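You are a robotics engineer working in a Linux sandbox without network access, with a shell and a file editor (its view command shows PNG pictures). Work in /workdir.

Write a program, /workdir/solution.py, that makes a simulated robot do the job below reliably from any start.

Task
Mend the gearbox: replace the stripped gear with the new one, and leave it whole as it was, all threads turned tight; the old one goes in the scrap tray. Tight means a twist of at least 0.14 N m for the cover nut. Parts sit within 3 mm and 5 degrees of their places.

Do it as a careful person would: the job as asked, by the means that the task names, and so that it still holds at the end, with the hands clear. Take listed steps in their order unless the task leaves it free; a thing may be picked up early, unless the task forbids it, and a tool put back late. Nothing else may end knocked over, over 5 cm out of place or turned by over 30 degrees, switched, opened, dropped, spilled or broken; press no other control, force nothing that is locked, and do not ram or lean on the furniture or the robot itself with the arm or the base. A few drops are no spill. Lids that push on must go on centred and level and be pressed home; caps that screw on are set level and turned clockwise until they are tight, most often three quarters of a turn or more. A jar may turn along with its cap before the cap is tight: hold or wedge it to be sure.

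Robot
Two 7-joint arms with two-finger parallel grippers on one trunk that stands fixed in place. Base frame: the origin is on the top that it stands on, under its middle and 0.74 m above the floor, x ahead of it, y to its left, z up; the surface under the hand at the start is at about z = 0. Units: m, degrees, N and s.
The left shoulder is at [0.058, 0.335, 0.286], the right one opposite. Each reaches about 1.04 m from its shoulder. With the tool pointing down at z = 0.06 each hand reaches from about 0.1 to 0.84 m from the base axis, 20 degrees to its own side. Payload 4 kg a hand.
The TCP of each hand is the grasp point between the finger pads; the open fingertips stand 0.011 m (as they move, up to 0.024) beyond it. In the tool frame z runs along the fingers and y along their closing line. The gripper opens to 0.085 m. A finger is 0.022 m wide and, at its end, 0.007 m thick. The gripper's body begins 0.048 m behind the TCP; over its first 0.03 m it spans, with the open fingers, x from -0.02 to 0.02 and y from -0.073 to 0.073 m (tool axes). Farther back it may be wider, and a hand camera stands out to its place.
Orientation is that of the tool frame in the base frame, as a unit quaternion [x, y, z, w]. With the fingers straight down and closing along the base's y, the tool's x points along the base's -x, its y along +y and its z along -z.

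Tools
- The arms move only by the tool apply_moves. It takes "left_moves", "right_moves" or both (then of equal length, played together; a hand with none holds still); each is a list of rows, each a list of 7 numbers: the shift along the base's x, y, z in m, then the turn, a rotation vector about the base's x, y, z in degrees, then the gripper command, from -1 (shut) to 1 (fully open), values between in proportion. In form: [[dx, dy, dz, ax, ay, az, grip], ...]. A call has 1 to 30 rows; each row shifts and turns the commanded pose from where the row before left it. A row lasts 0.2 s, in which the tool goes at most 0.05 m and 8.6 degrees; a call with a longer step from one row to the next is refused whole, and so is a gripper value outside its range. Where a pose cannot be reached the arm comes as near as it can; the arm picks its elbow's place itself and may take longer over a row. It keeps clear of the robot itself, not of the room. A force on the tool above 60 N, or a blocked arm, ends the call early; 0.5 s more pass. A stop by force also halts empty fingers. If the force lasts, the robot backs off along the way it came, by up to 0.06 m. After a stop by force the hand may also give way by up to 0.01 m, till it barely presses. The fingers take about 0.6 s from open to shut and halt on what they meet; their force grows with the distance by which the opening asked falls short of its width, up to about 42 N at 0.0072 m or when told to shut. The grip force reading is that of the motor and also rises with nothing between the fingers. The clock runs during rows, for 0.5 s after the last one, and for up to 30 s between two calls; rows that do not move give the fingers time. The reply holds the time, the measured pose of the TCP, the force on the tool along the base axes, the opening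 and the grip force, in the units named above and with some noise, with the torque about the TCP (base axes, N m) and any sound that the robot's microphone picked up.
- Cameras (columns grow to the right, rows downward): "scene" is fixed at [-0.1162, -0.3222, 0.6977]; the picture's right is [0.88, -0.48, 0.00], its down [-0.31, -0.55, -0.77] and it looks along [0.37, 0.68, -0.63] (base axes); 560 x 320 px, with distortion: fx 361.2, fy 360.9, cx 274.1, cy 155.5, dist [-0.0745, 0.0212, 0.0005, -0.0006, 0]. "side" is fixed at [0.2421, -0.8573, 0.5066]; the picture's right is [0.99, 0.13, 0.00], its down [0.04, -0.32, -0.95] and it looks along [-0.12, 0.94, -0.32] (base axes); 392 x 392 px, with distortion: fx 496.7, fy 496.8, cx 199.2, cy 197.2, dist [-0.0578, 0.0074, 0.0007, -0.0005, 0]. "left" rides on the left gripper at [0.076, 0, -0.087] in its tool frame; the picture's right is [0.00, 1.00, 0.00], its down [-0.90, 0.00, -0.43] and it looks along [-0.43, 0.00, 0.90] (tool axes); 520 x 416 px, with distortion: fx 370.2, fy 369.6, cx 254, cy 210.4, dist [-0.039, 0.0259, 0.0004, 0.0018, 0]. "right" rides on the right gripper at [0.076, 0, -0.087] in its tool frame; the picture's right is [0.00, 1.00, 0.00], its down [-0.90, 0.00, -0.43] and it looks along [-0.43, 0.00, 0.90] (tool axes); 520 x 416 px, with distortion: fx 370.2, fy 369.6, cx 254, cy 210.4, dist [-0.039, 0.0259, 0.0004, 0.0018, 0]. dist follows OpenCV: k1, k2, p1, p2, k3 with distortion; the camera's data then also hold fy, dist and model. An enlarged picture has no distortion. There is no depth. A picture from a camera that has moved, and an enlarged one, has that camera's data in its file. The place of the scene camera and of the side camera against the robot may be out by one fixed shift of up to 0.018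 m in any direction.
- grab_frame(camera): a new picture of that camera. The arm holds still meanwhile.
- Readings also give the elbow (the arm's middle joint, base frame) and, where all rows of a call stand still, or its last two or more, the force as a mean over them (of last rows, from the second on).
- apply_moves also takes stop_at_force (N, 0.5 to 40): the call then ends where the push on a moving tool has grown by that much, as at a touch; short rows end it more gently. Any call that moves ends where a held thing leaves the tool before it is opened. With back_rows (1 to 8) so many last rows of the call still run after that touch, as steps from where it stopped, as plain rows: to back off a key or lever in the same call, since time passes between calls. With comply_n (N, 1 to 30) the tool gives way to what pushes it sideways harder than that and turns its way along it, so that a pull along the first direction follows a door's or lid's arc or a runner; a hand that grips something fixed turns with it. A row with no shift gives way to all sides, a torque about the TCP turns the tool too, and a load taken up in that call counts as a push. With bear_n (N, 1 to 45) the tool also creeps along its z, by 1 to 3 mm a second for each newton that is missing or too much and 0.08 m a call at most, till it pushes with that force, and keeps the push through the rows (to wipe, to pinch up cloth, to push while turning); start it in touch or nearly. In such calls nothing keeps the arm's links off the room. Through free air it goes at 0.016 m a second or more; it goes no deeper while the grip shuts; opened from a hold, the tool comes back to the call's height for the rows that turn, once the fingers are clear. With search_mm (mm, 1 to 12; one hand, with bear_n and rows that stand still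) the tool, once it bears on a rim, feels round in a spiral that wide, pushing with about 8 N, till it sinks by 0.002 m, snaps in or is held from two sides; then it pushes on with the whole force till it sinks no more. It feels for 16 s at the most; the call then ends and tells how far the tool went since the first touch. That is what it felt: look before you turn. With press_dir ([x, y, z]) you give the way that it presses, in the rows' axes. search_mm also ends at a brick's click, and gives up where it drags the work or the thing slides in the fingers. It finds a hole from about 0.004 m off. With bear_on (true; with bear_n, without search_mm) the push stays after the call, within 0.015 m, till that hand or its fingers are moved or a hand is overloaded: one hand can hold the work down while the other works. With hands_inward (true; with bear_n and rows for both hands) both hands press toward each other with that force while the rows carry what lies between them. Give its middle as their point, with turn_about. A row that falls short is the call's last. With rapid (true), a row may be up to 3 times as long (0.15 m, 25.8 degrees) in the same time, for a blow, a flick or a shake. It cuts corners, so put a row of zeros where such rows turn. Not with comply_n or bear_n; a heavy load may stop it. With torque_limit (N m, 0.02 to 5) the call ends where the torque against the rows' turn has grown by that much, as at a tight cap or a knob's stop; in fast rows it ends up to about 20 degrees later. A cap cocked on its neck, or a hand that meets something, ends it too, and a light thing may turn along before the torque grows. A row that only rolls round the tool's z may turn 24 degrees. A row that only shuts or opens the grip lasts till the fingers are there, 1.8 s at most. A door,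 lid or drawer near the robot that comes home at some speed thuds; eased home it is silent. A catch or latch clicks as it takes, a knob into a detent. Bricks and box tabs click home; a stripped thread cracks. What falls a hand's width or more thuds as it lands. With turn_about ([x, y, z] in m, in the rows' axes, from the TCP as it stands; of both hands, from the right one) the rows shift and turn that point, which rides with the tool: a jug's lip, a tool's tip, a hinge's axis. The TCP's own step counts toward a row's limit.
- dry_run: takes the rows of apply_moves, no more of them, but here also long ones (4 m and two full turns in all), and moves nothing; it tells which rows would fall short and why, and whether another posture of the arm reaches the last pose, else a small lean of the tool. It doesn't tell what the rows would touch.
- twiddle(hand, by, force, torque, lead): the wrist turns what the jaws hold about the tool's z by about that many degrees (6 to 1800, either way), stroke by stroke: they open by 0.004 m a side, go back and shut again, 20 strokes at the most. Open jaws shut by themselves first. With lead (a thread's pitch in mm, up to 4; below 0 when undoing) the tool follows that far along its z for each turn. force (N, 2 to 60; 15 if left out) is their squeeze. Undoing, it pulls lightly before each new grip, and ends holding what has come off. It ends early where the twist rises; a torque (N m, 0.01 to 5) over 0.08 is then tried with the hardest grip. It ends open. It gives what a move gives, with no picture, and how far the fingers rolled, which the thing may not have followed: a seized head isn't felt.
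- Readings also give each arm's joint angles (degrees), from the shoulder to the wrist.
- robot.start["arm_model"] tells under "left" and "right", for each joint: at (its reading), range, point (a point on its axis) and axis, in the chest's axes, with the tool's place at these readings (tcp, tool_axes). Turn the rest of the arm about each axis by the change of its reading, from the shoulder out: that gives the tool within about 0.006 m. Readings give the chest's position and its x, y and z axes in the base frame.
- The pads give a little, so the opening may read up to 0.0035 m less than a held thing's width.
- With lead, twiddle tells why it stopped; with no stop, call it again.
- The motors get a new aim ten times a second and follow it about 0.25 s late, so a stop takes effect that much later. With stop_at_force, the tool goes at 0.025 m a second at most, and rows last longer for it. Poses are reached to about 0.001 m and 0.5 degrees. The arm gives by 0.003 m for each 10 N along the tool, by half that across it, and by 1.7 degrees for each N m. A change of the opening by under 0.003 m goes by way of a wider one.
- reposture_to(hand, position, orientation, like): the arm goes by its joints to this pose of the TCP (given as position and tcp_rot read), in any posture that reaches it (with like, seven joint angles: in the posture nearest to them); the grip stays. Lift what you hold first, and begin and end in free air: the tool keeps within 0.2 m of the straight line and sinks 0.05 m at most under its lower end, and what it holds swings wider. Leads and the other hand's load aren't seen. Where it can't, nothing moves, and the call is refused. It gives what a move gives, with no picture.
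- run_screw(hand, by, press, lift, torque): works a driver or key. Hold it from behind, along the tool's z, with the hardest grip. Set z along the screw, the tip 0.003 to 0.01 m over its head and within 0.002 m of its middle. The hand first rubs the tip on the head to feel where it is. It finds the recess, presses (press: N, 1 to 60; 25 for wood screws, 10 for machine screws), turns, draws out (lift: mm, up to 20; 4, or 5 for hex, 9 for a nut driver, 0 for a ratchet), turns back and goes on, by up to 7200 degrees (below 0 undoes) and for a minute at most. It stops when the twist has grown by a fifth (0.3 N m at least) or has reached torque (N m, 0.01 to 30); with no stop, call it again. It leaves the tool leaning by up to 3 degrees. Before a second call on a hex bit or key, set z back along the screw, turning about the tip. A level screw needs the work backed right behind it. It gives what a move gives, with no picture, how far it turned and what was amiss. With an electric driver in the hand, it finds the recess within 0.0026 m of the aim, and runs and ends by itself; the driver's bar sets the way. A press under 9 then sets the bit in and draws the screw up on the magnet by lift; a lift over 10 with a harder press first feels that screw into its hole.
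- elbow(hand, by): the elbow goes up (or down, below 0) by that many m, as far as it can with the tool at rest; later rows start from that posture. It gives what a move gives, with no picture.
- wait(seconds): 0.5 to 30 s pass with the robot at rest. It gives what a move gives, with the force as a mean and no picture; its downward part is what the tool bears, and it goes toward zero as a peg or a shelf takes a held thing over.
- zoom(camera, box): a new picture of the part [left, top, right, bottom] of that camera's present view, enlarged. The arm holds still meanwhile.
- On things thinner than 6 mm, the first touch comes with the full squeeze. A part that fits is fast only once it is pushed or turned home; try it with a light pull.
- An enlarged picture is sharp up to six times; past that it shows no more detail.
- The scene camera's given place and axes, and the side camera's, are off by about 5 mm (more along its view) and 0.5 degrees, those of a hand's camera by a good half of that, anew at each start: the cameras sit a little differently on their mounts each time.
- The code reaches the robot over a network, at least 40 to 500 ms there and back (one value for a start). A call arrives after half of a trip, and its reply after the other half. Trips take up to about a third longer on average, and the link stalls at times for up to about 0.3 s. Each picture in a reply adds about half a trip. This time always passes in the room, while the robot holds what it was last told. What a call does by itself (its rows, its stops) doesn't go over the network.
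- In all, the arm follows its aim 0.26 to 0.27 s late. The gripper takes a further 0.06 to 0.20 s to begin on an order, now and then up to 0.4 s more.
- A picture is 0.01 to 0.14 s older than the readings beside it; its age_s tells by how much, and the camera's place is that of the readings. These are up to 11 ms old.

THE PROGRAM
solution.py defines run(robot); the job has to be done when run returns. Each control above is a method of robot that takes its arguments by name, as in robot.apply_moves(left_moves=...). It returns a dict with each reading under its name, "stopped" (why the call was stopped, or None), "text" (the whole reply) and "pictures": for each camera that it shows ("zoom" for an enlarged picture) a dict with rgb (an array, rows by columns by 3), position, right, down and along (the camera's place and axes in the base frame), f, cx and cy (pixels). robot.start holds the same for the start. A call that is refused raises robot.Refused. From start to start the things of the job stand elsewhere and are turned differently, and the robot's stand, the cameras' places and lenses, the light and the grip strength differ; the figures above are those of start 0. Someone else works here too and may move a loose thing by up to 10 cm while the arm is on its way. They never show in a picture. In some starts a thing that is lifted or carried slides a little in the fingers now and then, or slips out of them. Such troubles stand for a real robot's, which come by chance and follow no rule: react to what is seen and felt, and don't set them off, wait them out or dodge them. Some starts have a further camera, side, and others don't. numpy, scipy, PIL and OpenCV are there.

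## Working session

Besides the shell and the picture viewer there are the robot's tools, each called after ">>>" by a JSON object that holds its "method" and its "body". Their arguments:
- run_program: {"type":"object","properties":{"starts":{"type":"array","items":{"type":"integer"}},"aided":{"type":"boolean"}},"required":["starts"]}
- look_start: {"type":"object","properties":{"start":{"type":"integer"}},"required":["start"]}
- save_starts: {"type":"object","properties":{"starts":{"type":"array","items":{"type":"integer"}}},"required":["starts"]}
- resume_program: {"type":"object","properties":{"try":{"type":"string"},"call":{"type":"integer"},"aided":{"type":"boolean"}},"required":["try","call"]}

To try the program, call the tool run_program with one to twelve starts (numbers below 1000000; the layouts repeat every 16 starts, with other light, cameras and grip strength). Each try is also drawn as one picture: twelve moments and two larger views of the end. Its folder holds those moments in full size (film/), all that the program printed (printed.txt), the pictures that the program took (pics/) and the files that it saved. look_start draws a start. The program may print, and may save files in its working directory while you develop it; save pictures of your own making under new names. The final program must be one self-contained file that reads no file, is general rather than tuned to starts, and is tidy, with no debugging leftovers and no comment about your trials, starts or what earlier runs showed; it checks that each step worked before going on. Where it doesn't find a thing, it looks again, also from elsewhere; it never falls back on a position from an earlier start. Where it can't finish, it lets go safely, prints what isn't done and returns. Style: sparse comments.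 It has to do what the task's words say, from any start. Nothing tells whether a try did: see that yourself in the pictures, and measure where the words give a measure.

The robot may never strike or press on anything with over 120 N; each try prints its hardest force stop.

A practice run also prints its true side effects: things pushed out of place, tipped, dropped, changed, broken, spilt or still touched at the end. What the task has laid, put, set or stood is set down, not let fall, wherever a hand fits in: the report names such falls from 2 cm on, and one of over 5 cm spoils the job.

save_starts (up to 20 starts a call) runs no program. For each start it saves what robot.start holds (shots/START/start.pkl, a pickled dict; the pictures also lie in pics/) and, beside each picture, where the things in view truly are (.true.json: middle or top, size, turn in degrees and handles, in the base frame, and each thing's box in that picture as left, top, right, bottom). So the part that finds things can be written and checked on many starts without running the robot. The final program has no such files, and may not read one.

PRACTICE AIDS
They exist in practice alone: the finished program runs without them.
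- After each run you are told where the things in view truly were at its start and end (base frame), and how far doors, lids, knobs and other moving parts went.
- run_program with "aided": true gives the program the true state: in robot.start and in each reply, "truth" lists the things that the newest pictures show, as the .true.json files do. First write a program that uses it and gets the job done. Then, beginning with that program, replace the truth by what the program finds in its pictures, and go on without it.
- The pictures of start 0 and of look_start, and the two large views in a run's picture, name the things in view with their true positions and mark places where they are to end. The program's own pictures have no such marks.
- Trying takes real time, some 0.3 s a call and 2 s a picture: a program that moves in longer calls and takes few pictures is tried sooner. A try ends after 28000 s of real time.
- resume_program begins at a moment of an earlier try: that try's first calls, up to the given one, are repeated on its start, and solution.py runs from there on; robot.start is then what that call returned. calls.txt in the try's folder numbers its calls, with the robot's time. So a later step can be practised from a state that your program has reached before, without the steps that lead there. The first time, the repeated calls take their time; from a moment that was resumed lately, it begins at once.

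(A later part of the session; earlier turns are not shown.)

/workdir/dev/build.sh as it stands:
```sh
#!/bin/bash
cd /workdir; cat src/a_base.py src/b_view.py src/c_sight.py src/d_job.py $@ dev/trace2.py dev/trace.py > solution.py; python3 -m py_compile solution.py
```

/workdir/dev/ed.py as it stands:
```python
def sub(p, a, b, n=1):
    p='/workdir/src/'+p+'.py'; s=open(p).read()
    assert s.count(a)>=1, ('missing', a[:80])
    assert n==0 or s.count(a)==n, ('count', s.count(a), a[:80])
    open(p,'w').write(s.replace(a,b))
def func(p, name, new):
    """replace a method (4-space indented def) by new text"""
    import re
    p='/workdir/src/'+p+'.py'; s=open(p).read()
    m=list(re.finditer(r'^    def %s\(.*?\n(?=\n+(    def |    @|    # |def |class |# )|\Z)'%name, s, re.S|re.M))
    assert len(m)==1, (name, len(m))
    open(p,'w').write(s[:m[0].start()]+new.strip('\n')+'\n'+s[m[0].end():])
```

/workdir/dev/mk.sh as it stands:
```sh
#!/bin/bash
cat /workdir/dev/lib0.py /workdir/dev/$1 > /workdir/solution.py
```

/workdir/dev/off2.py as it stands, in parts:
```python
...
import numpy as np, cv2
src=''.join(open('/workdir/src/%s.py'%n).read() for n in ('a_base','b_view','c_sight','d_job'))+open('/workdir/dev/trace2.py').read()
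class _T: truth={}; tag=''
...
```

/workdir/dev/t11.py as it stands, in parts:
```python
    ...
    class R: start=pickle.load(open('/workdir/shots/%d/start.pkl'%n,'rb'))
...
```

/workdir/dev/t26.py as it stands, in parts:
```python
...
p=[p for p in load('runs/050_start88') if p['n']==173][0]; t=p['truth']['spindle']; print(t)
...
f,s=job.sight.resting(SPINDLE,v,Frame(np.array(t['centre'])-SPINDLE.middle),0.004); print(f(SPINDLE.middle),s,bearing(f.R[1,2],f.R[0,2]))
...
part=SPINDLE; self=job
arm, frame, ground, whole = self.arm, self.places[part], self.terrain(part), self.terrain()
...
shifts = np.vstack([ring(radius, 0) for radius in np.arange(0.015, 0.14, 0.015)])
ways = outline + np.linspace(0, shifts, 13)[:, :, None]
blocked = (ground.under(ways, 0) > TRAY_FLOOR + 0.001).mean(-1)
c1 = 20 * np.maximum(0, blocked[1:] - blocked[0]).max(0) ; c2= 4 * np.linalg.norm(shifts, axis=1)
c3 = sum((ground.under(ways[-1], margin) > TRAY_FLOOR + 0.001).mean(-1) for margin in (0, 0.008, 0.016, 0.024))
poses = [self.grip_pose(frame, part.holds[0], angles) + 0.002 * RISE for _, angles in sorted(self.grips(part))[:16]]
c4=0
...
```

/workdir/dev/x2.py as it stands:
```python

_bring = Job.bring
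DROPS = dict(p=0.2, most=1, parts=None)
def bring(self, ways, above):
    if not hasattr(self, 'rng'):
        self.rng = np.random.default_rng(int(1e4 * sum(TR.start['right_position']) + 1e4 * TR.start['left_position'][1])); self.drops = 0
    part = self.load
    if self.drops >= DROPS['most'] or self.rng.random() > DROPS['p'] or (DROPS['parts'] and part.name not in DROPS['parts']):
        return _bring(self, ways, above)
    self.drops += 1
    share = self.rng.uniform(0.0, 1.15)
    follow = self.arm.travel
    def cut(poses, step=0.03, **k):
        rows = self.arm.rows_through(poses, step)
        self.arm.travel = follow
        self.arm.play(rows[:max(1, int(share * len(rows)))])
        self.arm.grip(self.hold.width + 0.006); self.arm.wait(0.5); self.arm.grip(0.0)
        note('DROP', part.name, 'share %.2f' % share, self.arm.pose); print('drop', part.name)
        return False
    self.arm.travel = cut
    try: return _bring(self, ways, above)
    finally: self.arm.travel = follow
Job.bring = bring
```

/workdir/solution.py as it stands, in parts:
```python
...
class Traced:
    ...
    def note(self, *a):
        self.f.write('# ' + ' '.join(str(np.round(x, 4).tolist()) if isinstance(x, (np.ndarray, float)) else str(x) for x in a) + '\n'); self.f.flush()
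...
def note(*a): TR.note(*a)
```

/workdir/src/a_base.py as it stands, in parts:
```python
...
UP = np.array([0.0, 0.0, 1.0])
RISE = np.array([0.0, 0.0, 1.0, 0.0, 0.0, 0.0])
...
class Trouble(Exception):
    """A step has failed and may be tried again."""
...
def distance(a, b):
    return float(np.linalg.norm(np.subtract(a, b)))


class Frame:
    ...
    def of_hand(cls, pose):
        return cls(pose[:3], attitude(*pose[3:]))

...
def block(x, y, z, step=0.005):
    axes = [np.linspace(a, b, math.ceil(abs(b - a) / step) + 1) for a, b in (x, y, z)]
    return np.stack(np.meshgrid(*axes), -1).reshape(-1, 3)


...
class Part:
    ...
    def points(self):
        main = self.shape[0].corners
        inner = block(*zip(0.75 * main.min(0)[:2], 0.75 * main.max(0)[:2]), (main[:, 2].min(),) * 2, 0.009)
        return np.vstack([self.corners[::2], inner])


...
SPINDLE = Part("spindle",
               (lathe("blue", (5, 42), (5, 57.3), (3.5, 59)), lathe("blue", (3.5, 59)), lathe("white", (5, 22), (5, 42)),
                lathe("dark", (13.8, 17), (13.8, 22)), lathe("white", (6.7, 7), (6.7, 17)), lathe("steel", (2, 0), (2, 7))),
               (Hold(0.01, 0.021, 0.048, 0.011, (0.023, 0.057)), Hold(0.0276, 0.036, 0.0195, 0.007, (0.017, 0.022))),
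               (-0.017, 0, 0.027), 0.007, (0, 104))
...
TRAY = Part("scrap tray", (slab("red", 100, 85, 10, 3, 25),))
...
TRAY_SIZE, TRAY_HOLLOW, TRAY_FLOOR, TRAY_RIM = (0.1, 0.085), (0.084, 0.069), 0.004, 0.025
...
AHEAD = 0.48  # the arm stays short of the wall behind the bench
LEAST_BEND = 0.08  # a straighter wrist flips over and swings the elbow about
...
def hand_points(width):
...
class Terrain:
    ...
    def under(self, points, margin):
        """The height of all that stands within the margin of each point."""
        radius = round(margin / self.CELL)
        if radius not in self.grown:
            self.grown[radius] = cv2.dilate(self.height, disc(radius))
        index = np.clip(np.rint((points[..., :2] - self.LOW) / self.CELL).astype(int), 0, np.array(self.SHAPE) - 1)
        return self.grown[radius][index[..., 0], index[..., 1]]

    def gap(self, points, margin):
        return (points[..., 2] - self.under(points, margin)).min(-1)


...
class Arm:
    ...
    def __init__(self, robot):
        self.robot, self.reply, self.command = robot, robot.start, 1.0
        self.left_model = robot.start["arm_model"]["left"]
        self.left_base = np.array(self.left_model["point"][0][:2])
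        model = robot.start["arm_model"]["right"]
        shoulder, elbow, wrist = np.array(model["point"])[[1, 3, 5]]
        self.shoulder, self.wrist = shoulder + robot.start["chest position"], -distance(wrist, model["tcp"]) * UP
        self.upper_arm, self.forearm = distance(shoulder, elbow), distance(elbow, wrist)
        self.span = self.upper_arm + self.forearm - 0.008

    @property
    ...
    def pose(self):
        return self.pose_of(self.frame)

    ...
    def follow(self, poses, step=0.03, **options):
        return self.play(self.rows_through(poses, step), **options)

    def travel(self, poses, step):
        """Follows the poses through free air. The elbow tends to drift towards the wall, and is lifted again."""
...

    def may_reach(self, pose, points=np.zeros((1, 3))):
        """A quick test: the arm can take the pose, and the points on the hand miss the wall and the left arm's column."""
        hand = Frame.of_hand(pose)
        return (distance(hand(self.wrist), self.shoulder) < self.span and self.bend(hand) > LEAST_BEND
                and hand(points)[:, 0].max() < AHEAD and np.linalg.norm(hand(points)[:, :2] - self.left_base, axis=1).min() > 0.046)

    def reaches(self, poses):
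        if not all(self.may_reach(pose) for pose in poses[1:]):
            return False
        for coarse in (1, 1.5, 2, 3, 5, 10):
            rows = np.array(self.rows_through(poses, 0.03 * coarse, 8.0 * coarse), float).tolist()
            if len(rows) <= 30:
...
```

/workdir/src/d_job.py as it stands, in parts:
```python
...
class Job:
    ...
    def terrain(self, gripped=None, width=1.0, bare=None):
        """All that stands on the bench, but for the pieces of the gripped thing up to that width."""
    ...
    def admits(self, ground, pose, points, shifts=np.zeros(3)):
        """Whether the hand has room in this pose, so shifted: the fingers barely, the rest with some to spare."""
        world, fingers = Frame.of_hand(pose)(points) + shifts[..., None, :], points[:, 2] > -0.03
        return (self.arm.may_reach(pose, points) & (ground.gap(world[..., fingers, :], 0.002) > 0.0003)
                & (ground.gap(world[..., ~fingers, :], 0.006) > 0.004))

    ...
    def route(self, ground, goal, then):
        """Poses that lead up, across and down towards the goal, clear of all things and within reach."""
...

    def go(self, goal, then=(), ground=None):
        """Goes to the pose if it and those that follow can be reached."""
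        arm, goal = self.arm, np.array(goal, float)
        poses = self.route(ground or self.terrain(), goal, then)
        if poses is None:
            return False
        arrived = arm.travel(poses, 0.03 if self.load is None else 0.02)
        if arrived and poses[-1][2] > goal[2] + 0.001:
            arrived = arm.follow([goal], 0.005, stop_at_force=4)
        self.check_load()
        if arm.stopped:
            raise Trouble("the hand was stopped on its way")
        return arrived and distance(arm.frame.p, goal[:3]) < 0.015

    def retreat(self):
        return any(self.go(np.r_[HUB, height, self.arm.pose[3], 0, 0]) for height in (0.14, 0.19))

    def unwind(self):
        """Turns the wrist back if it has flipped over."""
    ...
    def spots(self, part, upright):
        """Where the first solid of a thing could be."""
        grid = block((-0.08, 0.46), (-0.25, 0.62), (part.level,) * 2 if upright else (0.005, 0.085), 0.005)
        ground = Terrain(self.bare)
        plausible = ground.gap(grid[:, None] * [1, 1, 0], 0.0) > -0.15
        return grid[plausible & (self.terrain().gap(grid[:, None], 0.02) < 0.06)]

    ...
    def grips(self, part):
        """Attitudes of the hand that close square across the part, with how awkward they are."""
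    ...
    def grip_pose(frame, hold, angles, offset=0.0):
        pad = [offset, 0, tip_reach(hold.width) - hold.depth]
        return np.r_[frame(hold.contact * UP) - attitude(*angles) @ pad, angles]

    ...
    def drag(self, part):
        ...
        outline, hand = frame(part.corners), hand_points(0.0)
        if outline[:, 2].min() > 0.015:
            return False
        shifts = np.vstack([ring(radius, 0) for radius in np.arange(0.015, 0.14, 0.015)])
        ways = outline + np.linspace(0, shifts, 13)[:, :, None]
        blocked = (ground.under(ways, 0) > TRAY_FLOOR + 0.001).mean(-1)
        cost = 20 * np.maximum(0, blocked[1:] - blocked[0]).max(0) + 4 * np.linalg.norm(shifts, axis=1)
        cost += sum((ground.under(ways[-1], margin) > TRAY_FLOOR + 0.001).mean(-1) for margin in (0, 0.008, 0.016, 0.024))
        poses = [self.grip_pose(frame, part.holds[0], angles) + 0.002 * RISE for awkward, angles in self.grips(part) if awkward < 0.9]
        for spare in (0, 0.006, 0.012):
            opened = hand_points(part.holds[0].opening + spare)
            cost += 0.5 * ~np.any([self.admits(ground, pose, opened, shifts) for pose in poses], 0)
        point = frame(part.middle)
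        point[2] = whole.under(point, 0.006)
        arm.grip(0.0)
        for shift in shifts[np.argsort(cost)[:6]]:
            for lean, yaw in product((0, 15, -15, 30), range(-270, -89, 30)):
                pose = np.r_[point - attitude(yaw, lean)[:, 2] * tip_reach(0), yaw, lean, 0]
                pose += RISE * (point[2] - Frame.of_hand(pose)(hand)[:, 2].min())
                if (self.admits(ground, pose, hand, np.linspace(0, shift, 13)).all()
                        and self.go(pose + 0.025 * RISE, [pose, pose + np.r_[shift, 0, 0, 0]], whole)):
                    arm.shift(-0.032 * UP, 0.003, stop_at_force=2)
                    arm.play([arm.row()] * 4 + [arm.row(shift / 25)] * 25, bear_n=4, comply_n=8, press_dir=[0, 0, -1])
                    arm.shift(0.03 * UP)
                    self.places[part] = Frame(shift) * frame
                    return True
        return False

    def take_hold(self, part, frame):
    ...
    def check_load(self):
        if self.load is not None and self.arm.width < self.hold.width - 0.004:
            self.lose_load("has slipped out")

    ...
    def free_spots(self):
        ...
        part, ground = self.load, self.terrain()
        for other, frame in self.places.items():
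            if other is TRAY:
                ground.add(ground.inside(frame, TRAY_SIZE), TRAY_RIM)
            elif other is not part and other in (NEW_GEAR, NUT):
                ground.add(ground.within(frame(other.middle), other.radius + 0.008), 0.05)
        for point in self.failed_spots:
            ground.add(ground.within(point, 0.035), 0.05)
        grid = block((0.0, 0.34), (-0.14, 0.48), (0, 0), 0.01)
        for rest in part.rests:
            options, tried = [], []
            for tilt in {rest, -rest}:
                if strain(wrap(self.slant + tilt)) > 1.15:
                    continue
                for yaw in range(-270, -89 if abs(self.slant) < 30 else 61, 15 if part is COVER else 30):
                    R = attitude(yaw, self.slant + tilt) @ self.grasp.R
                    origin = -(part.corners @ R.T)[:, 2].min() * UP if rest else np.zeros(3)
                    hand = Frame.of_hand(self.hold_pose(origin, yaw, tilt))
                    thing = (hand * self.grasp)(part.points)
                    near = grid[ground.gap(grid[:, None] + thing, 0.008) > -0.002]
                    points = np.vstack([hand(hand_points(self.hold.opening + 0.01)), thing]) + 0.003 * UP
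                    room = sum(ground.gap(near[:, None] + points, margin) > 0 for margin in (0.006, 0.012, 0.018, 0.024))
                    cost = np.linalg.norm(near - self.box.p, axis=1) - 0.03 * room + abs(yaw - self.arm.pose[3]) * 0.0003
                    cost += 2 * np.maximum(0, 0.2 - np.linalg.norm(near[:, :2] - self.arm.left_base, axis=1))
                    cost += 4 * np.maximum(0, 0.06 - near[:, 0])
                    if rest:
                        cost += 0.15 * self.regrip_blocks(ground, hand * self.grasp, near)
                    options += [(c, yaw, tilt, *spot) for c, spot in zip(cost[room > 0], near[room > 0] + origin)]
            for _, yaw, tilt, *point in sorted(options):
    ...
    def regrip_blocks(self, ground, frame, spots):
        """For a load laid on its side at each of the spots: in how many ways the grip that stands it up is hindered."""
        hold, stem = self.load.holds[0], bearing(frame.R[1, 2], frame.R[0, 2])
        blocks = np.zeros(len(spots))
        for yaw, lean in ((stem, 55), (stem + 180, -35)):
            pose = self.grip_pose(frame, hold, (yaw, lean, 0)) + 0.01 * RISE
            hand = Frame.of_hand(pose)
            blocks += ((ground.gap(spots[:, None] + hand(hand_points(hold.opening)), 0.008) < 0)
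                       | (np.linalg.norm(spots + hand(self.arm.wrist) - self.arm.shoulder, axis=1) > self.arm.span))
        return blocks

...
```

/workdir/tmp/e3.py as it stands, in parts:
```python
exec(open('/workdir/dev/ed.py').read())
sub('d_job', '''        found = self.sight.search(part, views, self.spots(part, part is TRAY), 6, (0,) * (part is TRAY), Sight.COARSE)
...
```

```bash
cd /workdir; cat > tmp/e1.py <<'EOF'
exec(open('/workdir/dev/ed.py').read())
func('a_base','bend','''
    def bend(self, hand, shifts=0.0):
        """The sine of the wrist's angle with the elbow raised, or -1 beyond the arm's length."""
        line = hand(self.wrist) + shifts - self.shoulder
        length, across = np.linalg.norm(line, axis=-1), np.cross(np.cross(line, UP), line)
        angle = np.arccos(np.clip((self.forearm ** 2 + length ** 2 - self.upper_arm ** 2) / (2 * self.forearm * length), -1, 1))
        tool = hand.R[:, 2]
        sine = -np.sin(angle) * (line @ tool) / length - np.cos(angle) * (across @ tool) / np.linalg.norm(across, axis=-1)
        return np.where(length < self.upper_arm + self.forearm - 0.008, sine, -1.0)
''')
func('a_base','may_reach','''
    def may_reach(self, pose, points=np.zeros((1, 3))):
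        """A quick test: the arm can take the pose, and the points on the hand miss the wall and the left arm's column."""
        hand = Frame.of_hand(pose)
        return bool(self.bend(hand) > LEAST_BEND and hand(points)[:, 0].max() < AHEAD
                    and np.linalg.norm(hand(points)[:, :2] - self.left_base, axis=1).min() > 0.046)

    def cornered(self, points):
        """Behind the left arm's column, where the hand cannot rise."""
        return ((points[..., :2] - self.left_base) * [-1, 1] > [-0.13, 0.03]).all(-1)
''')
sub('a_base','''        self.span = self.upper_arm + self.forearm - 0.008
''','')
sub('d_job','''            blocks += ((ground.gap(spots[:, None] + hand(hand_points(hold.opening)), 0.008) < 0)
                       | (np.linalg.norm(spots + hand(self.arm.wrist) - self.arm.shoulder, axis=1) > self.arm.span))
''','''            blocks += (ground.gap(spots[:, None] + hand(hand_points(hold.opening)), 0.008) < 0) | (self.arm.bend(hand, spots) < 2 * LEAST_BEND)
''')
sub('d_job','''        grid = block((0.0, 0.34), (-0.14, 0.48), (0, 0), 0.01)
''','''        grid = block((0.0, 0.34), (-0.14, 0.48), (0, 0), 0.01)
        grid = grid[~self.arm.cornered(grid)]
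''')
sub('d_job','''                    near = grid[ground.gap(grid[:, None] + thing, 0.008) > -0.002]
''','''                    near = grid[(ground.gap(grid[:, None] + thing, 0.008) > -0.002) & (self.arm.bend(hand, grid) > LEAST_BEND)]
''')
sub('d_job','''        blocked = (ground.under(ways, 0) > TRAY_FLOOR + 0.001).mean(-1)
        cost = 20 * np.maximum(0, blocked[1:] - blocked[0]).max(0) + 4 * np.linalg.norm(shifts, axis=1)
''','''        blocked = ground.under(ways, 0) > TRAY_FLOOR + 0.001
        cost = 10 * (blocked.any(0) & ~blocked[0]).mean(-1) + 4 * np.linalg.norm(shifts, axis=1)
''')
sub('d_job','ways = outline + np.linspace(0, shifts, 13)[:, :, None]','ways = outline + np.linspace(0, shifts, 25)[:, :, None]')
sub('d_job','for awkward, angles in self.grips(part) if awkward < 0.9]','for _, angles in sorted(self.grips(part))[:16]]')
sub('d_job','''                    self.places[part] = Frame(shift) * frame
''','''                    self.places[part] = Frame(shift) * frame
                    if distance(point[:2], self.places[TRAY].p[:2]) < TRAY.radius + part.radius:
                        self.missing.insert(0, TRAY)
''')
func('d_job','go','''
    def go(self, goal, then=(), ground=None):
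        """Goes to the pose if it and those that follow can be reached."""
        arm, goal, ground, step = self.arm, np.array(goal, float), ground or self.terrain(), 0.03 if self.load is None else 0.02
        poses = self.route(ground, goal, then)
        if poses is None and arm.cornered(arm.frame.p):
            sidestep = self.route(ground, np.r_[arm.left_base[0] + 0.15, arm.pose[1:]], ())
            poses = sidestep and arm.travel(sidestep, step) and self.route(ground, goal, then)
        if not poses:
            return False
        arrived = arm.travel(poses, step)
        if arrived and poses[-1][2] > goal[2] + 0.001:
            arrived = arm.follow([goal], 0.005, stop_at_force=4)
        self.check_load()
        if arm.stopped:
            raise Trouble("the hand was stopped on its way")
        return arrived and distance(arm.frame.p, goal[:3]) < 0.015
''')
EOF
python3 tmp/e1.py; grep -n "span" src/*.py; sed -i 's/^blocked = .*/blocked = ground.under(ways, 0) > TRAY_FLOOR + 0.001/; s/^c1 = .*; c2/c1 = 10 * (blocked.any(0) \& ~blocked[0]).mean(-1); c2/; s/shifts, 13/shifts, 25/; /print(blocked/d' dev/t26.py; python3 dev/t26.py | tail -11; sed -n '/== find spindle/,$p' runs/050_start88/log.txt | grep -B14 -m1 "dry no .*robot's body; short by 0.02" | cut -c1-200
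```

```text
src/a_base.py:123:    span: tuple  # the heights between which the pads can bear
src/d_job.py:391:        line = np.linspace([-hold.leeway, 0, hold.span[0]], [hold.leeway, 0, hold.span[1]], 40)
src/d_job.py:770:        note('span', low, high)
0
[-0.014  0.004  0.   ] 0.0 0.06 1.27 1.5
[-0.03  0.    0.  ] 0.0 0.12 1.28 1.5
[-0.015  0.     0.   ] 0.0 0.06 1.34 1.5
[-0.013  0.007  0.   ] 0.0 0.06 1.37 1.5
[-0.029  0.008  0.   ] 0.0 0.12 1.34 1.5
[-0.045  0.     0.   ] 0.0 0.18 1.49 1.5
[-0.011  0.011  0.   ] 0.03 0.06 1.73 1.5
[-0.007  0.013  0.   ] 0.03 0.06 1.97 1.5
[-0.014 -0.004  0.   ] 0.97 0.06 1.35 1.5
[-0.029 -0.008  0.   ] 1.04 0.12 1.39 1.5
# velocity [-0.01, 0.003, 0.0] 0.66 0.66
598 dry ok
599 app2 t938.5 [170.6 -85.3 153.4] y-224.9 l-0.1 F[0.3, 0.1, -0.3] M[-0.02, -0.01, 0.02] w9.6 g22  E[10, -27, 70] spind[163, -77, 131] y-132 t78 
600 pic inspect cover
601 dry ok
602 app13 t942.1 [171.5 -127.3 154.3] y-135.2 l0.1 F[0.3, 1.9, -0.1] M[0.01, 0.02, 0.0] w9.6 g22  E[9, -31, 70] spind[164, -135, 132] y-43 t78 
603 pic inspect cover
604 dry ok
605 app13 t945.8 [211.5 -126.1 155.9] y-45.1 l0.1 F[-0.3, -0.6, -0.7] M[-0.03, 0.0, 0.0] w9.6 g22  E[11, -30, 70] spind[219, -134, 133] y47 t78 
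606 pic inspect cover
# inspect cover 0.72 err [-0.5, 0.1, 0.0] t1/0
# == put in cover
607 dry no 23: right hand would fall short: row 16, 17, 18, 19, 20, 21, 22, 23 (row 16: the arm would meet the robot's body; short by 0.0 m and 6.0 degrees; another posture of the arm reaches the last
# == set down spindle
608 dry no 23: right hand would fall short: row 19, 23 (row 19: the arm would meet the robot's body; short by 0.028 m and 6.0 degrees; no clear posture reaches the last pose from here; it does with th
```

```bash
cd /workdir; cat > tmp/e1.py <<'EOF'
exec(open('/workdir/dev/ed.py').read())
sub('d_job','for _, angles in sorted(self.grips(part))[:16]]','for _, angles in self.grips(part)\n                 if math.hypot(*angles[1:]) < 20]')
EOF
python3 tmp/e1.py; sed -i 's/for _, angles in sorted(self.grips(part))\[:16\]/for _, angles in self.grips(part) if math.hypot(*angles[1:]) < 20/' dev/t26.py; python3 dev/t26.py | tail -10 | head -5; cat dev/x5.py; cat dev/x4.py
```

```text
[-0.014  0.004  0.   ] 0.0 0.06 1.27 1.5
[-0.03  0.    0.  ] 0.0 0.12 1.28 1.5
[-0.015  0.     0.   ] 0.0 0.06 1.34 1.5
[-0.013  0.007  0.   ] 0.0 0.06 1.37 1.5
[-0.029  0.008  0.   ] 0.0 0.12 1.34 1.5

def topple(self, rng):
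    arm, part = self.arm, NEW_GEAR
    home = self.places[part]
    if self.load is None: self.pick(part)
    ground = self.terrain()
    for k in range(300):
        a = rng.uniform(0, 6.28); xy = home.p + rng.uniform(0.03, 0.1) * np.array([np.cos(a), np.sin(a), 0])
        if ground.under(xy, 0.026) > 0 or xy[0] < 0.03: continue
        lean = 80 if rng.random() < 0.25 and k < 150 else 28; yaw = rng.uniform(-290, 70)
        pose = np.r_[xy + [0, 0, 0.05], yaw, lean + self.slant, 0]
        pose[2] += 0.003 - Frame.of_hand(pose)(self.body())[:, 2].min()
        if pose[2] < 0.075 and self.go(pose): break
    arm.grip(0.04); self.load = None; self.places[part] = home; self.parked.add(part)
    note('TOPPLED', arm.pose); arm.shift(0.06 * UP, 0.02); self.miss(part)

def work(self):
    self.survey()
    rng = np.random.default_rng(int(1e4 * TR.start['right_position'][0] + 1e5 * TR.start['left_position'][0]) + 11)
    while self.missing: self.step()
    for k in range(3):
        topple(self, rng); t0 = self.arm.time; troubles = []
        for _ in range(14):
            try:
                self.check_load()
                if self.missing: self.find(self.missing[0]); continue
                self.take(NEW_GEAR)
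                ok = abs(self.slant) <= 27
                self.park(NEW_GEAR)
                if ok and not self.missing: break
            except Trouble as trouble:
                note('TROUBLE', trouble); troubles.append(str(trouble)); self.back_off(trouble)
        else:
            print('cycle failed', troubles); return
        print('cycle ok %.0f s' % (self.arm.time - t0), troubles)
Job.work = work

_pick = Job.pick
def pick(self, part):
    if part is NEW_GEAR and not getattr(self, 'toppled', False):
        self.toppled = True; arm = self.arm
        rng = np.random.default_rng(int(1e4 * TR.start['right_position'][0] + 1e5 * TR.start['left_position'][0]) + 7)
        home = self.places[part]; _pick(self, part); ground = self.terrain()
        for k in range(200):
            a = rng.uniform(0, 6.28); xy = home.p + rng.uniform(0.03, 0.1) * np.array([np.cos(a), np.sin(a), 0])
            if ground.under(xy, 0.026) > 0 or xy[0] < 0.02: continue
            lean = 80 if rng.random() < 0.7 and k < 150 else 30; yaw = rng.uniform(-290, 70)
            pose = np.r_[xy + [0, 0, 0.05], yaw, lean, 0]
            pose[2] += max(0, 0.008 - ground.gap(Frame.of_hand(pose)(self.body()), 0.006))
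            if pose[2] < 0.075 and self.go(pose): break
        arm.grip(0.04); arm.wait(1); self.load = None; self.places[part] = home; self.parked.add(part)
        note('TOPPLED', arm.pose); arm.shift(0.06 * UP); self.retreat(); arm.wait(3)
    return _pick(self, part)
Job.pick = pick
```

```bash
cd /workdir; cat > tmp/e1.py <<'EOF'
exec(open('/workdir/dev/ed.py').read())
sub('d_job','''        poses = [self.grip_pose(frame, part.holds[0], angles) + 0.002 * RISE for _, angles in self.grips(part)
                 if math.hypot(*angles[1:]) < 20]
''','''        poses = [self.grip_pose(frame, part.holds[0], angles) + (0.002 + 0.004 * (part is SPINDLE)) * RISE
                 for _, angles in self.grips(part) if math.hypot(*angles[1:]) < 30]
''')
EOF
python3 tmp/e1.py; sed -i 's/+ 0.002 \* RISE/+ 0.006 * RISE/; s/< 20\]/< 30]/' dev/t26.py; python3 dev/t26.py | tail -10 | head -5
```

```text
[-0.043  0.012  0.   ] 0.83 0.18 1.66 0.0
[-0.014  0.004  0.   ] 0.0 0.06 1.27 1.5
[-0.03  0.    0.  ] 0.0 0.12 1.28 1.5
[-0.015  0.     0.   ] 0.0 0.06 1.34 1.5
[-0.013  0.007  0.   ] 0.0 0.06 1.37 1.5
```

```bash
cd /workdir; cat > tmp/e1.py <<'EOF'
exec(open('/workdir/dev/ed.py').read())
sub('d_job','''(0.002 + 0.004 * (part is SPINDLE)) * RISE''','''0.0055 * RISE''')
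EOF
python3 tmp/e1.py; sed -i 's/+ 0.006 \* RISE/+ 0.0055 * RISE/' dev/t26.py; python3 dev/t26.py | tail -10 | head -2; cat > dev/final.py <<'EOF'
import re, subprocess
src=''.join(open('/workdir/src/%s.py'%n).read() for n in ('a_base','b_view','c_sight','d_job'))
src=re.sub(r'; note\(.*\)\n','\n',src)
src=re.sub(r'^ *(note\(|TR\.tag = ).*\n','',src,flags=re.M)
assert 'note(' not in src and 'TR.' not in src and 'ERR' not in src
open('/workdir/solution.py','w').write(src)
compile(src,'solution.py','exec'); print(len(src.split('\n')),'lines')
EOF
dev/build.sh dev/x2.py
```

```text
[-0.043  0.012  0.   ] 0.83 0.18 1.66 0.0
[-0.014  0.004  0.   ] 0.0 0.06 1.27 1.5
```

>>> {"method": "run_program", "body": {"starts": [88,93,94,95,85,83,79,76], "aided": true}}

```text
start 88: the program ran to its end; ended at 751 s after 407 calls; force stops 0; side effects: none; picture: runs/051_start88/film.png
truly, at the start (base frame, m): new gear middle [0.242, 0.301, 0.024], turned -83.0 degrees; clutch spindle middle [0.16, 0.173, 0.057], turned -90.0 degrees; gear cover middle [0.16, 0.19, 0.058], turned -90.0 degrees; cover nut middle [0.16, 0.228, 0.069], turned -90.0 degrees; stripped gear middle [0.16, 0.197, 0.046], turned -90.0 degrees; scrap tray top [0.175, 0.06, 0.004], turned 11.0 degrees; gearbox leaflet middle [0.384, 0.19, 0.133], turned -90.0 degrees; scrap tray middle [0.175, 0.06, 0.013], turned 11.0 degrees; former cheek middle [0.213, -0.192, 0.02], turned -88.0 degrees; gear block middle [0.17, 0.335, 0.009], turned -90.0 degrees
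truly, at the end (base frame, m): new gear middle [0.16, 0.197, 0.046], turned -71.0 degrees; clutch spindle middle [0.16, 0.172, 0.057], turned -143.0 degrees; gear cover middle [0.16, 0.19, 0.058], turned -90.0 degrees; cover nut middle [0.16, 0.228, 0.069], turned 20.0 degrees; stripped gear middle [0.175, 0.061, 0.028], turned -91.0 degrees; scrap tray top [0.175, 0.06, 0.004], turned 11.0 degrees; scrap tray middle [0.175, 0.06, 0.013], turned 11.0 degrees; gear block middle [0.17, 0.335, 0.009], turned -90.0 degrees; gearbox leaflet middle [0.384, 0.19, 0.133], turned -90.0 degrees; former cheek middle [0.125, -0.192, 0.02], turned -90.0 degrees; former cheek middle [0.213, -0.192, 0.02], turned -88.0 degrees; cheek rest middle [0.125, -0.192, 0.009], turned -90.0 degrees; former cheek middle [0.037, -0.192, 0.02], turned -92.0 degrees
drop spindle
The spindle has slipped out.
The gearbox is mended.
sim 751 s, real 995 s, 407 calls

start 93: the program ran to its end; ended at 955 s after 517 calls; force stops 0; side effects: none; picture: runs/051_start93/film.png
truly, at the start (base frame, m): new gear middle [0.245, 0.164, 0.024], turned -144.0 degrees; clutch spindle middle [0.16, 0.173, 0.057], turned -90.0 degrees; gear cover middle [0.16, 0.19, 0.058], turned -90.0 degrees; cover nut middle [0.16, 0.228, 0.069], turned -90.0 degrees; stripped gear middle [0.16, 0.197, 0.046], turned -90.0 degrees; scrap tray top [0.169, 0.017, 0.004], turned -91.0 degrees; gearbox leaflet middle [0.384, 0.19, 0.133], turned -90.0 degrees; scrap tray middle [0.169, 0.017, 0.013], turned -91.0 degrees; gear block middle [0.17, 0.335, 0.009], turned -90.0 degrees; former cheek middle [0.213, -0.192, 0.02], turned -88.0 degrees; former cheek middle [0.125, -0.192, 0.02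], turned -90.0 degrees
truly, at the end (base frame, m): new gear middle [0.16, 0.197, 0.046], turned 135.0 degrees; clutch spindle middle [0.16, 0.173, 0.057], turned -166.0 degrees; gear cover middle [0.159, 0.19, 0.058], turned -90.0 degrees; cover nut middle [0.16, 0.228, 0.069], turned -23.0 degrees; stripped gear middle [0.17, 0.018, 0.028], turned -90.0 degrees; scrap tray top [0.169, 0.017, 0.004], turned -91.0 degrees; gear block middle [0.17, 0.335, 0.009], turned -90.0 degrees; gearbox leaflet middle [0.384, 0.19, 0.133], turned -90.0 degrees; scrap tray middle [0.169, 0.017, 0.013], turned -91.0 degrees; former cheek middle [0.125, -0.192, 0.02], turned -90.0 degrees; former cheek middle [0.213, -0.192, 0.02], turned -88.0 degrees; cheek rest middle [0.125, -0.192, 0.009], turned -90.0 degrees
drop new gear
The new gear has slipped out.
The gearbox is mended.
sim 955 s, real 1173 s, 517 calls

start 94: the program ran to its end; ended at 1417 s after 5547 calls; force stops 0; side effects: none; picture: runs/051_start94/film.png
truly, at the start (base frame, m): new gear middle [0.066, 0.245, 0.024], turned -143.0 degrees; clutch spindle middle [0.16, 0.173, 0.057], turned -90.0 degrees; gear cover middle [0.16, 0.19, 0.058], turned -90.0 degrees; cover nut middle [0.16, 0.228, 0.069], turned -90.0 degrees; scrap tray top [0.121, 0.0, 0.004], turned -64.0 degrees; gearbox leaflet middle [0.367, 0.194, 0.133], turned -88.0 degrees; scrap tray middle [0.121, 0.0, 0.013], turned -64.0 degrees; gear block middle [0.17, 0.335, 0.009], turned -90.0 degrees; former cheek middle [0.213, -0.192, 0.02], turned -88.0 degrees
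truly, at the end (base frame, m): new gear middle [0.066, 0.245, 0.024], turned -140.0 degrees; clutch spindle middle [0.191, 0.104, 0.031], turned -90.0 degrees; gear cover middle [0.21, 0.071, 0.004], turned -60.0 degrees; cover nut middle [0.091, 0.12, 0.007], turned -1.0 degrees; stripped gear middle [0.122, 0.001, 0.028], turned -63.0 degrees; scrap tray top [0.121, 0.0, 0.004], turned -64.0 degrees; gear block middle [0.17, 0.335, 0.009], turned -90.0 degrees; scrap tray middle [0.121, 0.0, 0.013], turned -64.0 degrees; gearbox leaflet middle [0.367, 0.194, 0.133], turned -88.0 degrees; former cheek middle [0.037, -0.192, 0.02], turned -92.0 degrees; former cheek middle [0.125, -0.192, 0.02], turned -90.0 degrees; cheek rest middle [0.125, -0.192, 0.009], turned -90.0 degrees
drop stripped gear
The stripped gear has slipped out.
There is no way to put the new gear down.
There is no way to put the new gear down.
There is no way to put the new gear down.
There is no way to put the new gear down.
There is no way to put the new gear down.
There is no way to put the new gear down.
There is no way to put the new gear down.
There is no way to put the new gear down.
There is no way to put the new gear down.
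There is no way to put the new gear down.
There is no way to put the new gear down.
There is no way to put the new gear down.
There is no way to put the new gear down.
There is no way to put the new gear down.
Not finished: too much has gone wrong. Not in place: new gear, spindle, cover, nut.
sim 1417 s, real 4621 s, 5547 calls

start 95: the program ran to its end; ended at 671 s after 381 calls; force stops 0; side effects: none; picture: runs/051_start95/film.png
truly, at the start (base frame, m): new gear middle [0.06, 0.141, 0.024], turned 34.0 degrees; clutch spindle middle [0.16, 0.173, 0.057], turned -90.0 degrees; gear cover middle [0.16, 0.19, 0.058], turned -90.0 degrees; cover nut middle [0.16, 0.228, 0.069], turned -90.0 degrees; scrap tray top [0.13, 0.023, 0.004], turned -67.0 degrees; gearbox leaflet middle [0.362, 0.169, 0.133], turned -96.0 degrees; scrap tray middle [0.13, 0.023, 0.013], turned -67.0 degrees; former cheek middle [0.213, -0.192, 0.02], turned -88.0 degrees; gear block middle [0.17, 0.335, 0.009], turned -90.0 degrees; former cheek middle [0.125, -0.192, 0.02], turned -90.0 degrees; coil former leaflet middle [0.384, -0.36, 0.133], turned -90.0 degrees; cheek rest middle [0.125, -0.192, 0.009], turned -90.0 degrees
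truly, at the end (base frame, m): new gear middle [0.16, 0.197, 0.046], turned 34.0 degrees; clutch spindle middle [0.16, 0.173, 0.057], turned -153.0 degrees; gear cover middle [0.159, 0.19, 0.058], turned -90.0 degrees; cover nut middle [0.16, 0.228, 0.069], turned 38.0 degrees; stripped gear middle [0.133, 0.051, 0.024], turned -80.0 degrees; scrap tray top [0.13, 0.023, 0.004], turned -67.0 degrees; gearbox leaflet middle [0.362, 0.169, 0.133], turned -96.0 degrees; gear block middle [0.17, 0.335, 0.009], turned -90.0 degrees; scrap tray middle [0.13, 0.023, 0.013], turned -67.0 degrees; former cheek middle [0.125, -0.192, 0.02], turned -90.0 degrees; former cheek middle [0.213, -0.192, 0.02], turned -88.0 degrees; cheek rest middle [0.125, -0.192, 0.009], turned -90.0 degrees
drop stripped gear
The stripped gear has slipped out.
The gearbox is mended.
sim 671 s, real 850 s, 381 calls

start 85: the program ran to its end; ended at 796 s after 460 calls; force stops 0; side effects: none; picture: runs/051_start85/film.png
truly, at the start (base frame, m): new gear middle [0.229, 0.103, 0.024], turned -15.0 degrees; clutch spindle middle [0.16, 0.223, 0.057], turned -90.0 degrees; gear cover middle [0.16, 0.24, 0.058], turned -90.0 degrees; cover nut middle [0.16, 0.278, 0.069], turned -90.0 degrees; stripped gear middle [0.16, 0.247, 0.046], turned -90.0 degrees; scrap tray top [0.071, 0.169, 0.004], turned -8.0 degrees; gearbox leaflet middle [0.385, 0.264, 0.133], turned -88.0 degrees; former cheek middle [0.213, -0.142, 0.02], turned -88.0 degrees; former cheek middle [0.125, -0.142, 0.02], turned -90.0 degrees; coil former leaflet middle [0.384, -0.31, 0.133], turned -90.0 degrees; cheek rest middle [0.125, -0.142, 0.009], turned -90.0 degrees; scrap tray middle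 [0.071, 0.169, 0.013], turned -8.0 degrees; gear block middle [0.17, 0.385, 0.009], turned -90.0 degrees; former cheek middle [0.037, -0.142, 0.02], turned -92.0 degrees
truly, at the end (base frame, m): new gear middle [0.16, 0.247, 0.046], turned -16.0 degrees; clutch spindle middle [0.16, 0.223, 0.057], turned -90.0 degrees; gear cover middle [0.16, 0.24, 0.058], turned -90.0 degrees; cover nut middle [0.16, 0.278, 0.069], turned -137.0 degrees; stripped gear middle [0.072, 0.171, 0.028], turned -91.0 degrees; scrap tray top [0.071, 0.169, 0.004], turned -8.0 degrees; scrap tray middle [0.071, 0.169, 0.013], turned -8.0 degrees; gear block middle [0.17, 0.385, 0.009], turned -90.0 degrees; gearbox leaflet middle [0.385, 0.264, 0.133], turned -88.0 degrees; former cheek middle [0.125, -0.142, 0.02], turned -90.0 degrees; former cheek middle [0.213, -0.142, 0.02], turned -88.0 degrees; cheek rest middle [0.125, -0.142, 0.009], turned -90.0 degrees; former cheek middle [0.037, -0.142, 0.02], turned -92.0 degrees
drop nut
The nut has slipped out.
The gearbox is mended.
sim 796 s, real 1057 s, 460 calls

start 83: the program ran to its end; ended at 1416 s after 1298 calls; force stops 0; side effects: none; picture: runs/051_start83/film.png
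truly, at the start (base frame, m): new gear middle [0.238, 0.304, 0.024], turned 177.0 degrees; clutch spindle middle [0.16, 0.173, 0.057], turned -90.0 degrees; gear cover middle [0.16, 0.19, 0.058], turned -90.0 degrees; cover nut middle [0.16, 0.228, 0.069], turned -90.0 degrees; stripped gear middle [0.16, 0.197, 0.046], turned -90.0 degrees; scrap tray top [0.141, 0.032, 0.004], turned -103.0 degrees; gearbox leaflet middle [0.384, 0.193, 0.133], turned -89.0 degrees; scrap tray middle [0.141, 0.032, 0.013], turned -103.0 degrees; former cheek middle [0.213, -0.192, 0.02], turned -88.0 degrees
truly, at the end (base frame, m): new gear middle [0.16, 0.197, 0.046], turned -177.0 degrees; clutch spindle middle [0.16, 0.173, 0.057], turned -90.0 degrees; gear cover middle [0.16, 0.19, 0.058], turned -90.0 degrees; cover nut middle [0.16, 0.228, 0.069], turned -37.0 degrees; stripped gear middle [0.141, 0.031, 0.028], turned -91.0 degrees; scrap tray top [0.141, 0.032, 0.004], turned -103.0 degrees; scrap tray middle [0.141, 0.032, 0.013], turned -103.0 degrees; former cheek middle [0.125, -0.192, 0.02], turned -90.0 degrees; former cheek middle [0.213, -0.192, 0.02], turned -88.0 degrees; cheek rest middle [0.125, -0.192, 0.009], turned -90.0 degrees; former cheek middle [0.037, -0.192, 0.02], turned -92.0 degrees; gearbox leaflet middle [0.384, 0.193, 0.133], turned -89.0 degrees; gear block middle [0.17, 0.335, 0.009], turned -90.0 degrees
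drop nut
The nut has slipped out.
The nut is not where it was.
The nut is out of reach.
The nut is out of reach.
The nut is out of reach.
The nut is out of reach.
The nut is out of reach.
No hold on the nut.
No hold on the nut.
The nut does not come down to the bench.
The nut does not come down to the bench.
The gearbox is mended.
sim 1416 s, real 2341 s, 1298 calls

start 79: the program ran to its end; ended at 1550 s after 982 calls; force stops 0; side effects: none; picture: runs/051_start79/film.png
truly, at the start (base frame, m): new gear middle [0.06, 0.141, 0.024], turned 34.0 degrees; clutch spindle middle [0.16, 0.173, 0.057], turned -90.0 degrees; gear cover middle [0.16, 0.19, 0.058], turned -90.0 degrees; cover nut middle [0.16, 0.228, 0.069], turned -90.0 degrees; stripped gear middle [0.16, 0.197, 0.046], turned -90.0 degrees; scrap tray top [0.13, 0.023, 0.004], turned -67.0 degrees; gearbox leaflet middle [0.362, 0.169, 0.133], turned -96.0 degrees; gear block middle [0.17, 0.335, 0.009], turned -90.0 degrees; former cheek middle [0.213, -0.192, 0.02], turned -88.0 degrees; scrap tray middle [0.13, 0.023, 0.013], turned -67.0 degrees; coil former leaflet middle [0.384, -0.36, 0.133], turned -90.0 degrees
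truly, at the end (base frame, m): new gear middle [0.16, 0.197, 0.046], turned 34.0 degrees; clutch spindle middle [0.156, 0.172, 0.057], turned 173.0 degrees; gear cover middle [0.168, 0.191, 0.078], turned -91.0 degrees; cover nut middle [0.2, 0.091, 0.007], turned 60.0 degrees; stripped gear middle [0.13, 0.023, 0.028], turned -90.0 degrees; scrap tray top [0.13, 0.023, 0.004], turned -67.0 degrees; gearbox leaflet middle [0.362, 0.169, 0.133], turned -96.0 degrees; scrap tray middle [0.13, 0.023, 0.013], turned -67.0 degrees; former cheek middle [0.213, -0.192, 0.02], turned -88.0 degrees; former cheek middle [0.125, -0.192, 0.02], turned -90.0 degrees; cheek rest middle [0.125, -0.192, 0.009], turned -90.0 degrees; gear block middle [0.17, 0.335, 0.009], turned -90.0 degrees; former cheek middle [0.037, -0.192, 0.02], turned -92.0 degrees
drop spindle
The spindle has slipped out.
The cover has slipped out.
The cover had to be drawn into the open.
The cover had to be drawn into the open.
The cover is out of reach.
The cover is out of reach.
Not finished: the cover is nowhere to be seen. Not in place: cover, nut.
sim 1550 s, real 1996 s, 982 calls

start 76: the program ran to its end; ended at 846 s after 479 calls; force stops 0; side effects: none; picture: runs/051_start76/film.png
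truly, at the start (base frame, m): new gear middle [0.264, 0.421, 0.024], turned 65.0 degrees; clutch spindle middle [0.16, 0.173, 0.057], turned -90.0 degrees; gear cover middle [0.16, 0.19, 0.058], turned -90.0 degrees; cover nut middle [0.16, 0.228, 0.069], turned -90.0 degrees; stripped gear middle [0.16, 0.197, 0.046], turned -90.0 degrees; scrap tray top [0.189, 0.03, 0.004], turned -87.0 degrees; gearbox leaflet middle [0.354, 0.138, 0.133], turned -93.0 degrees; scrap tray middle [0.189, 0.03, 0.013], turned -87.0 degrees; former cheek middle [0.213, -0.192, 0.02], turned -88.0 degrees; gear block middle [0.17, 0.335, 0.009], turned -90.0 degrees
truly, at the end (base frame, m): new gear middle [0.16, 0.197, 0.046], turned 80.0 degrees; clutch spindle middle [0.16, 0.173, 0.057], turned -90.0 degrees; gear cover middle [0.16, 0.191, 0.058], turned -90.0 degrees; cover nut middle [0.16, 0.228, 0.069], turned 7.0 degrees; stripped gear middle [0.19, 0.03, 0.028], turned -90.0 degrees; scrap tray top [0.189, 0.03, 0.004], turned -87.0 degrees; gearbox leaflet middle [0.354, 0.138, 0.133], turned -93.0 degrees; gear block middle [0.17, 0.335, 0.009], turned -90.0 degrees; scrap tray middle [0.189, 0.03, 0.013], turned -87.0 degrees; former cheek middle [0.125, -0.192, 0.02], turned -90.0 degrees; former cheek middle [0.213, -0.192, 0.02], turned -88.0 degrees; cheek rest middle [0.125, -0.192, 0.009], turned -90.0 degrees; former cheek middle [0.037, -0.192, 0.02], turned -92.0 degrees
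drop cover
The cover has slipped out.
The gearbox is mended.
sim 845 s, real 1082 s, 479 calls
```

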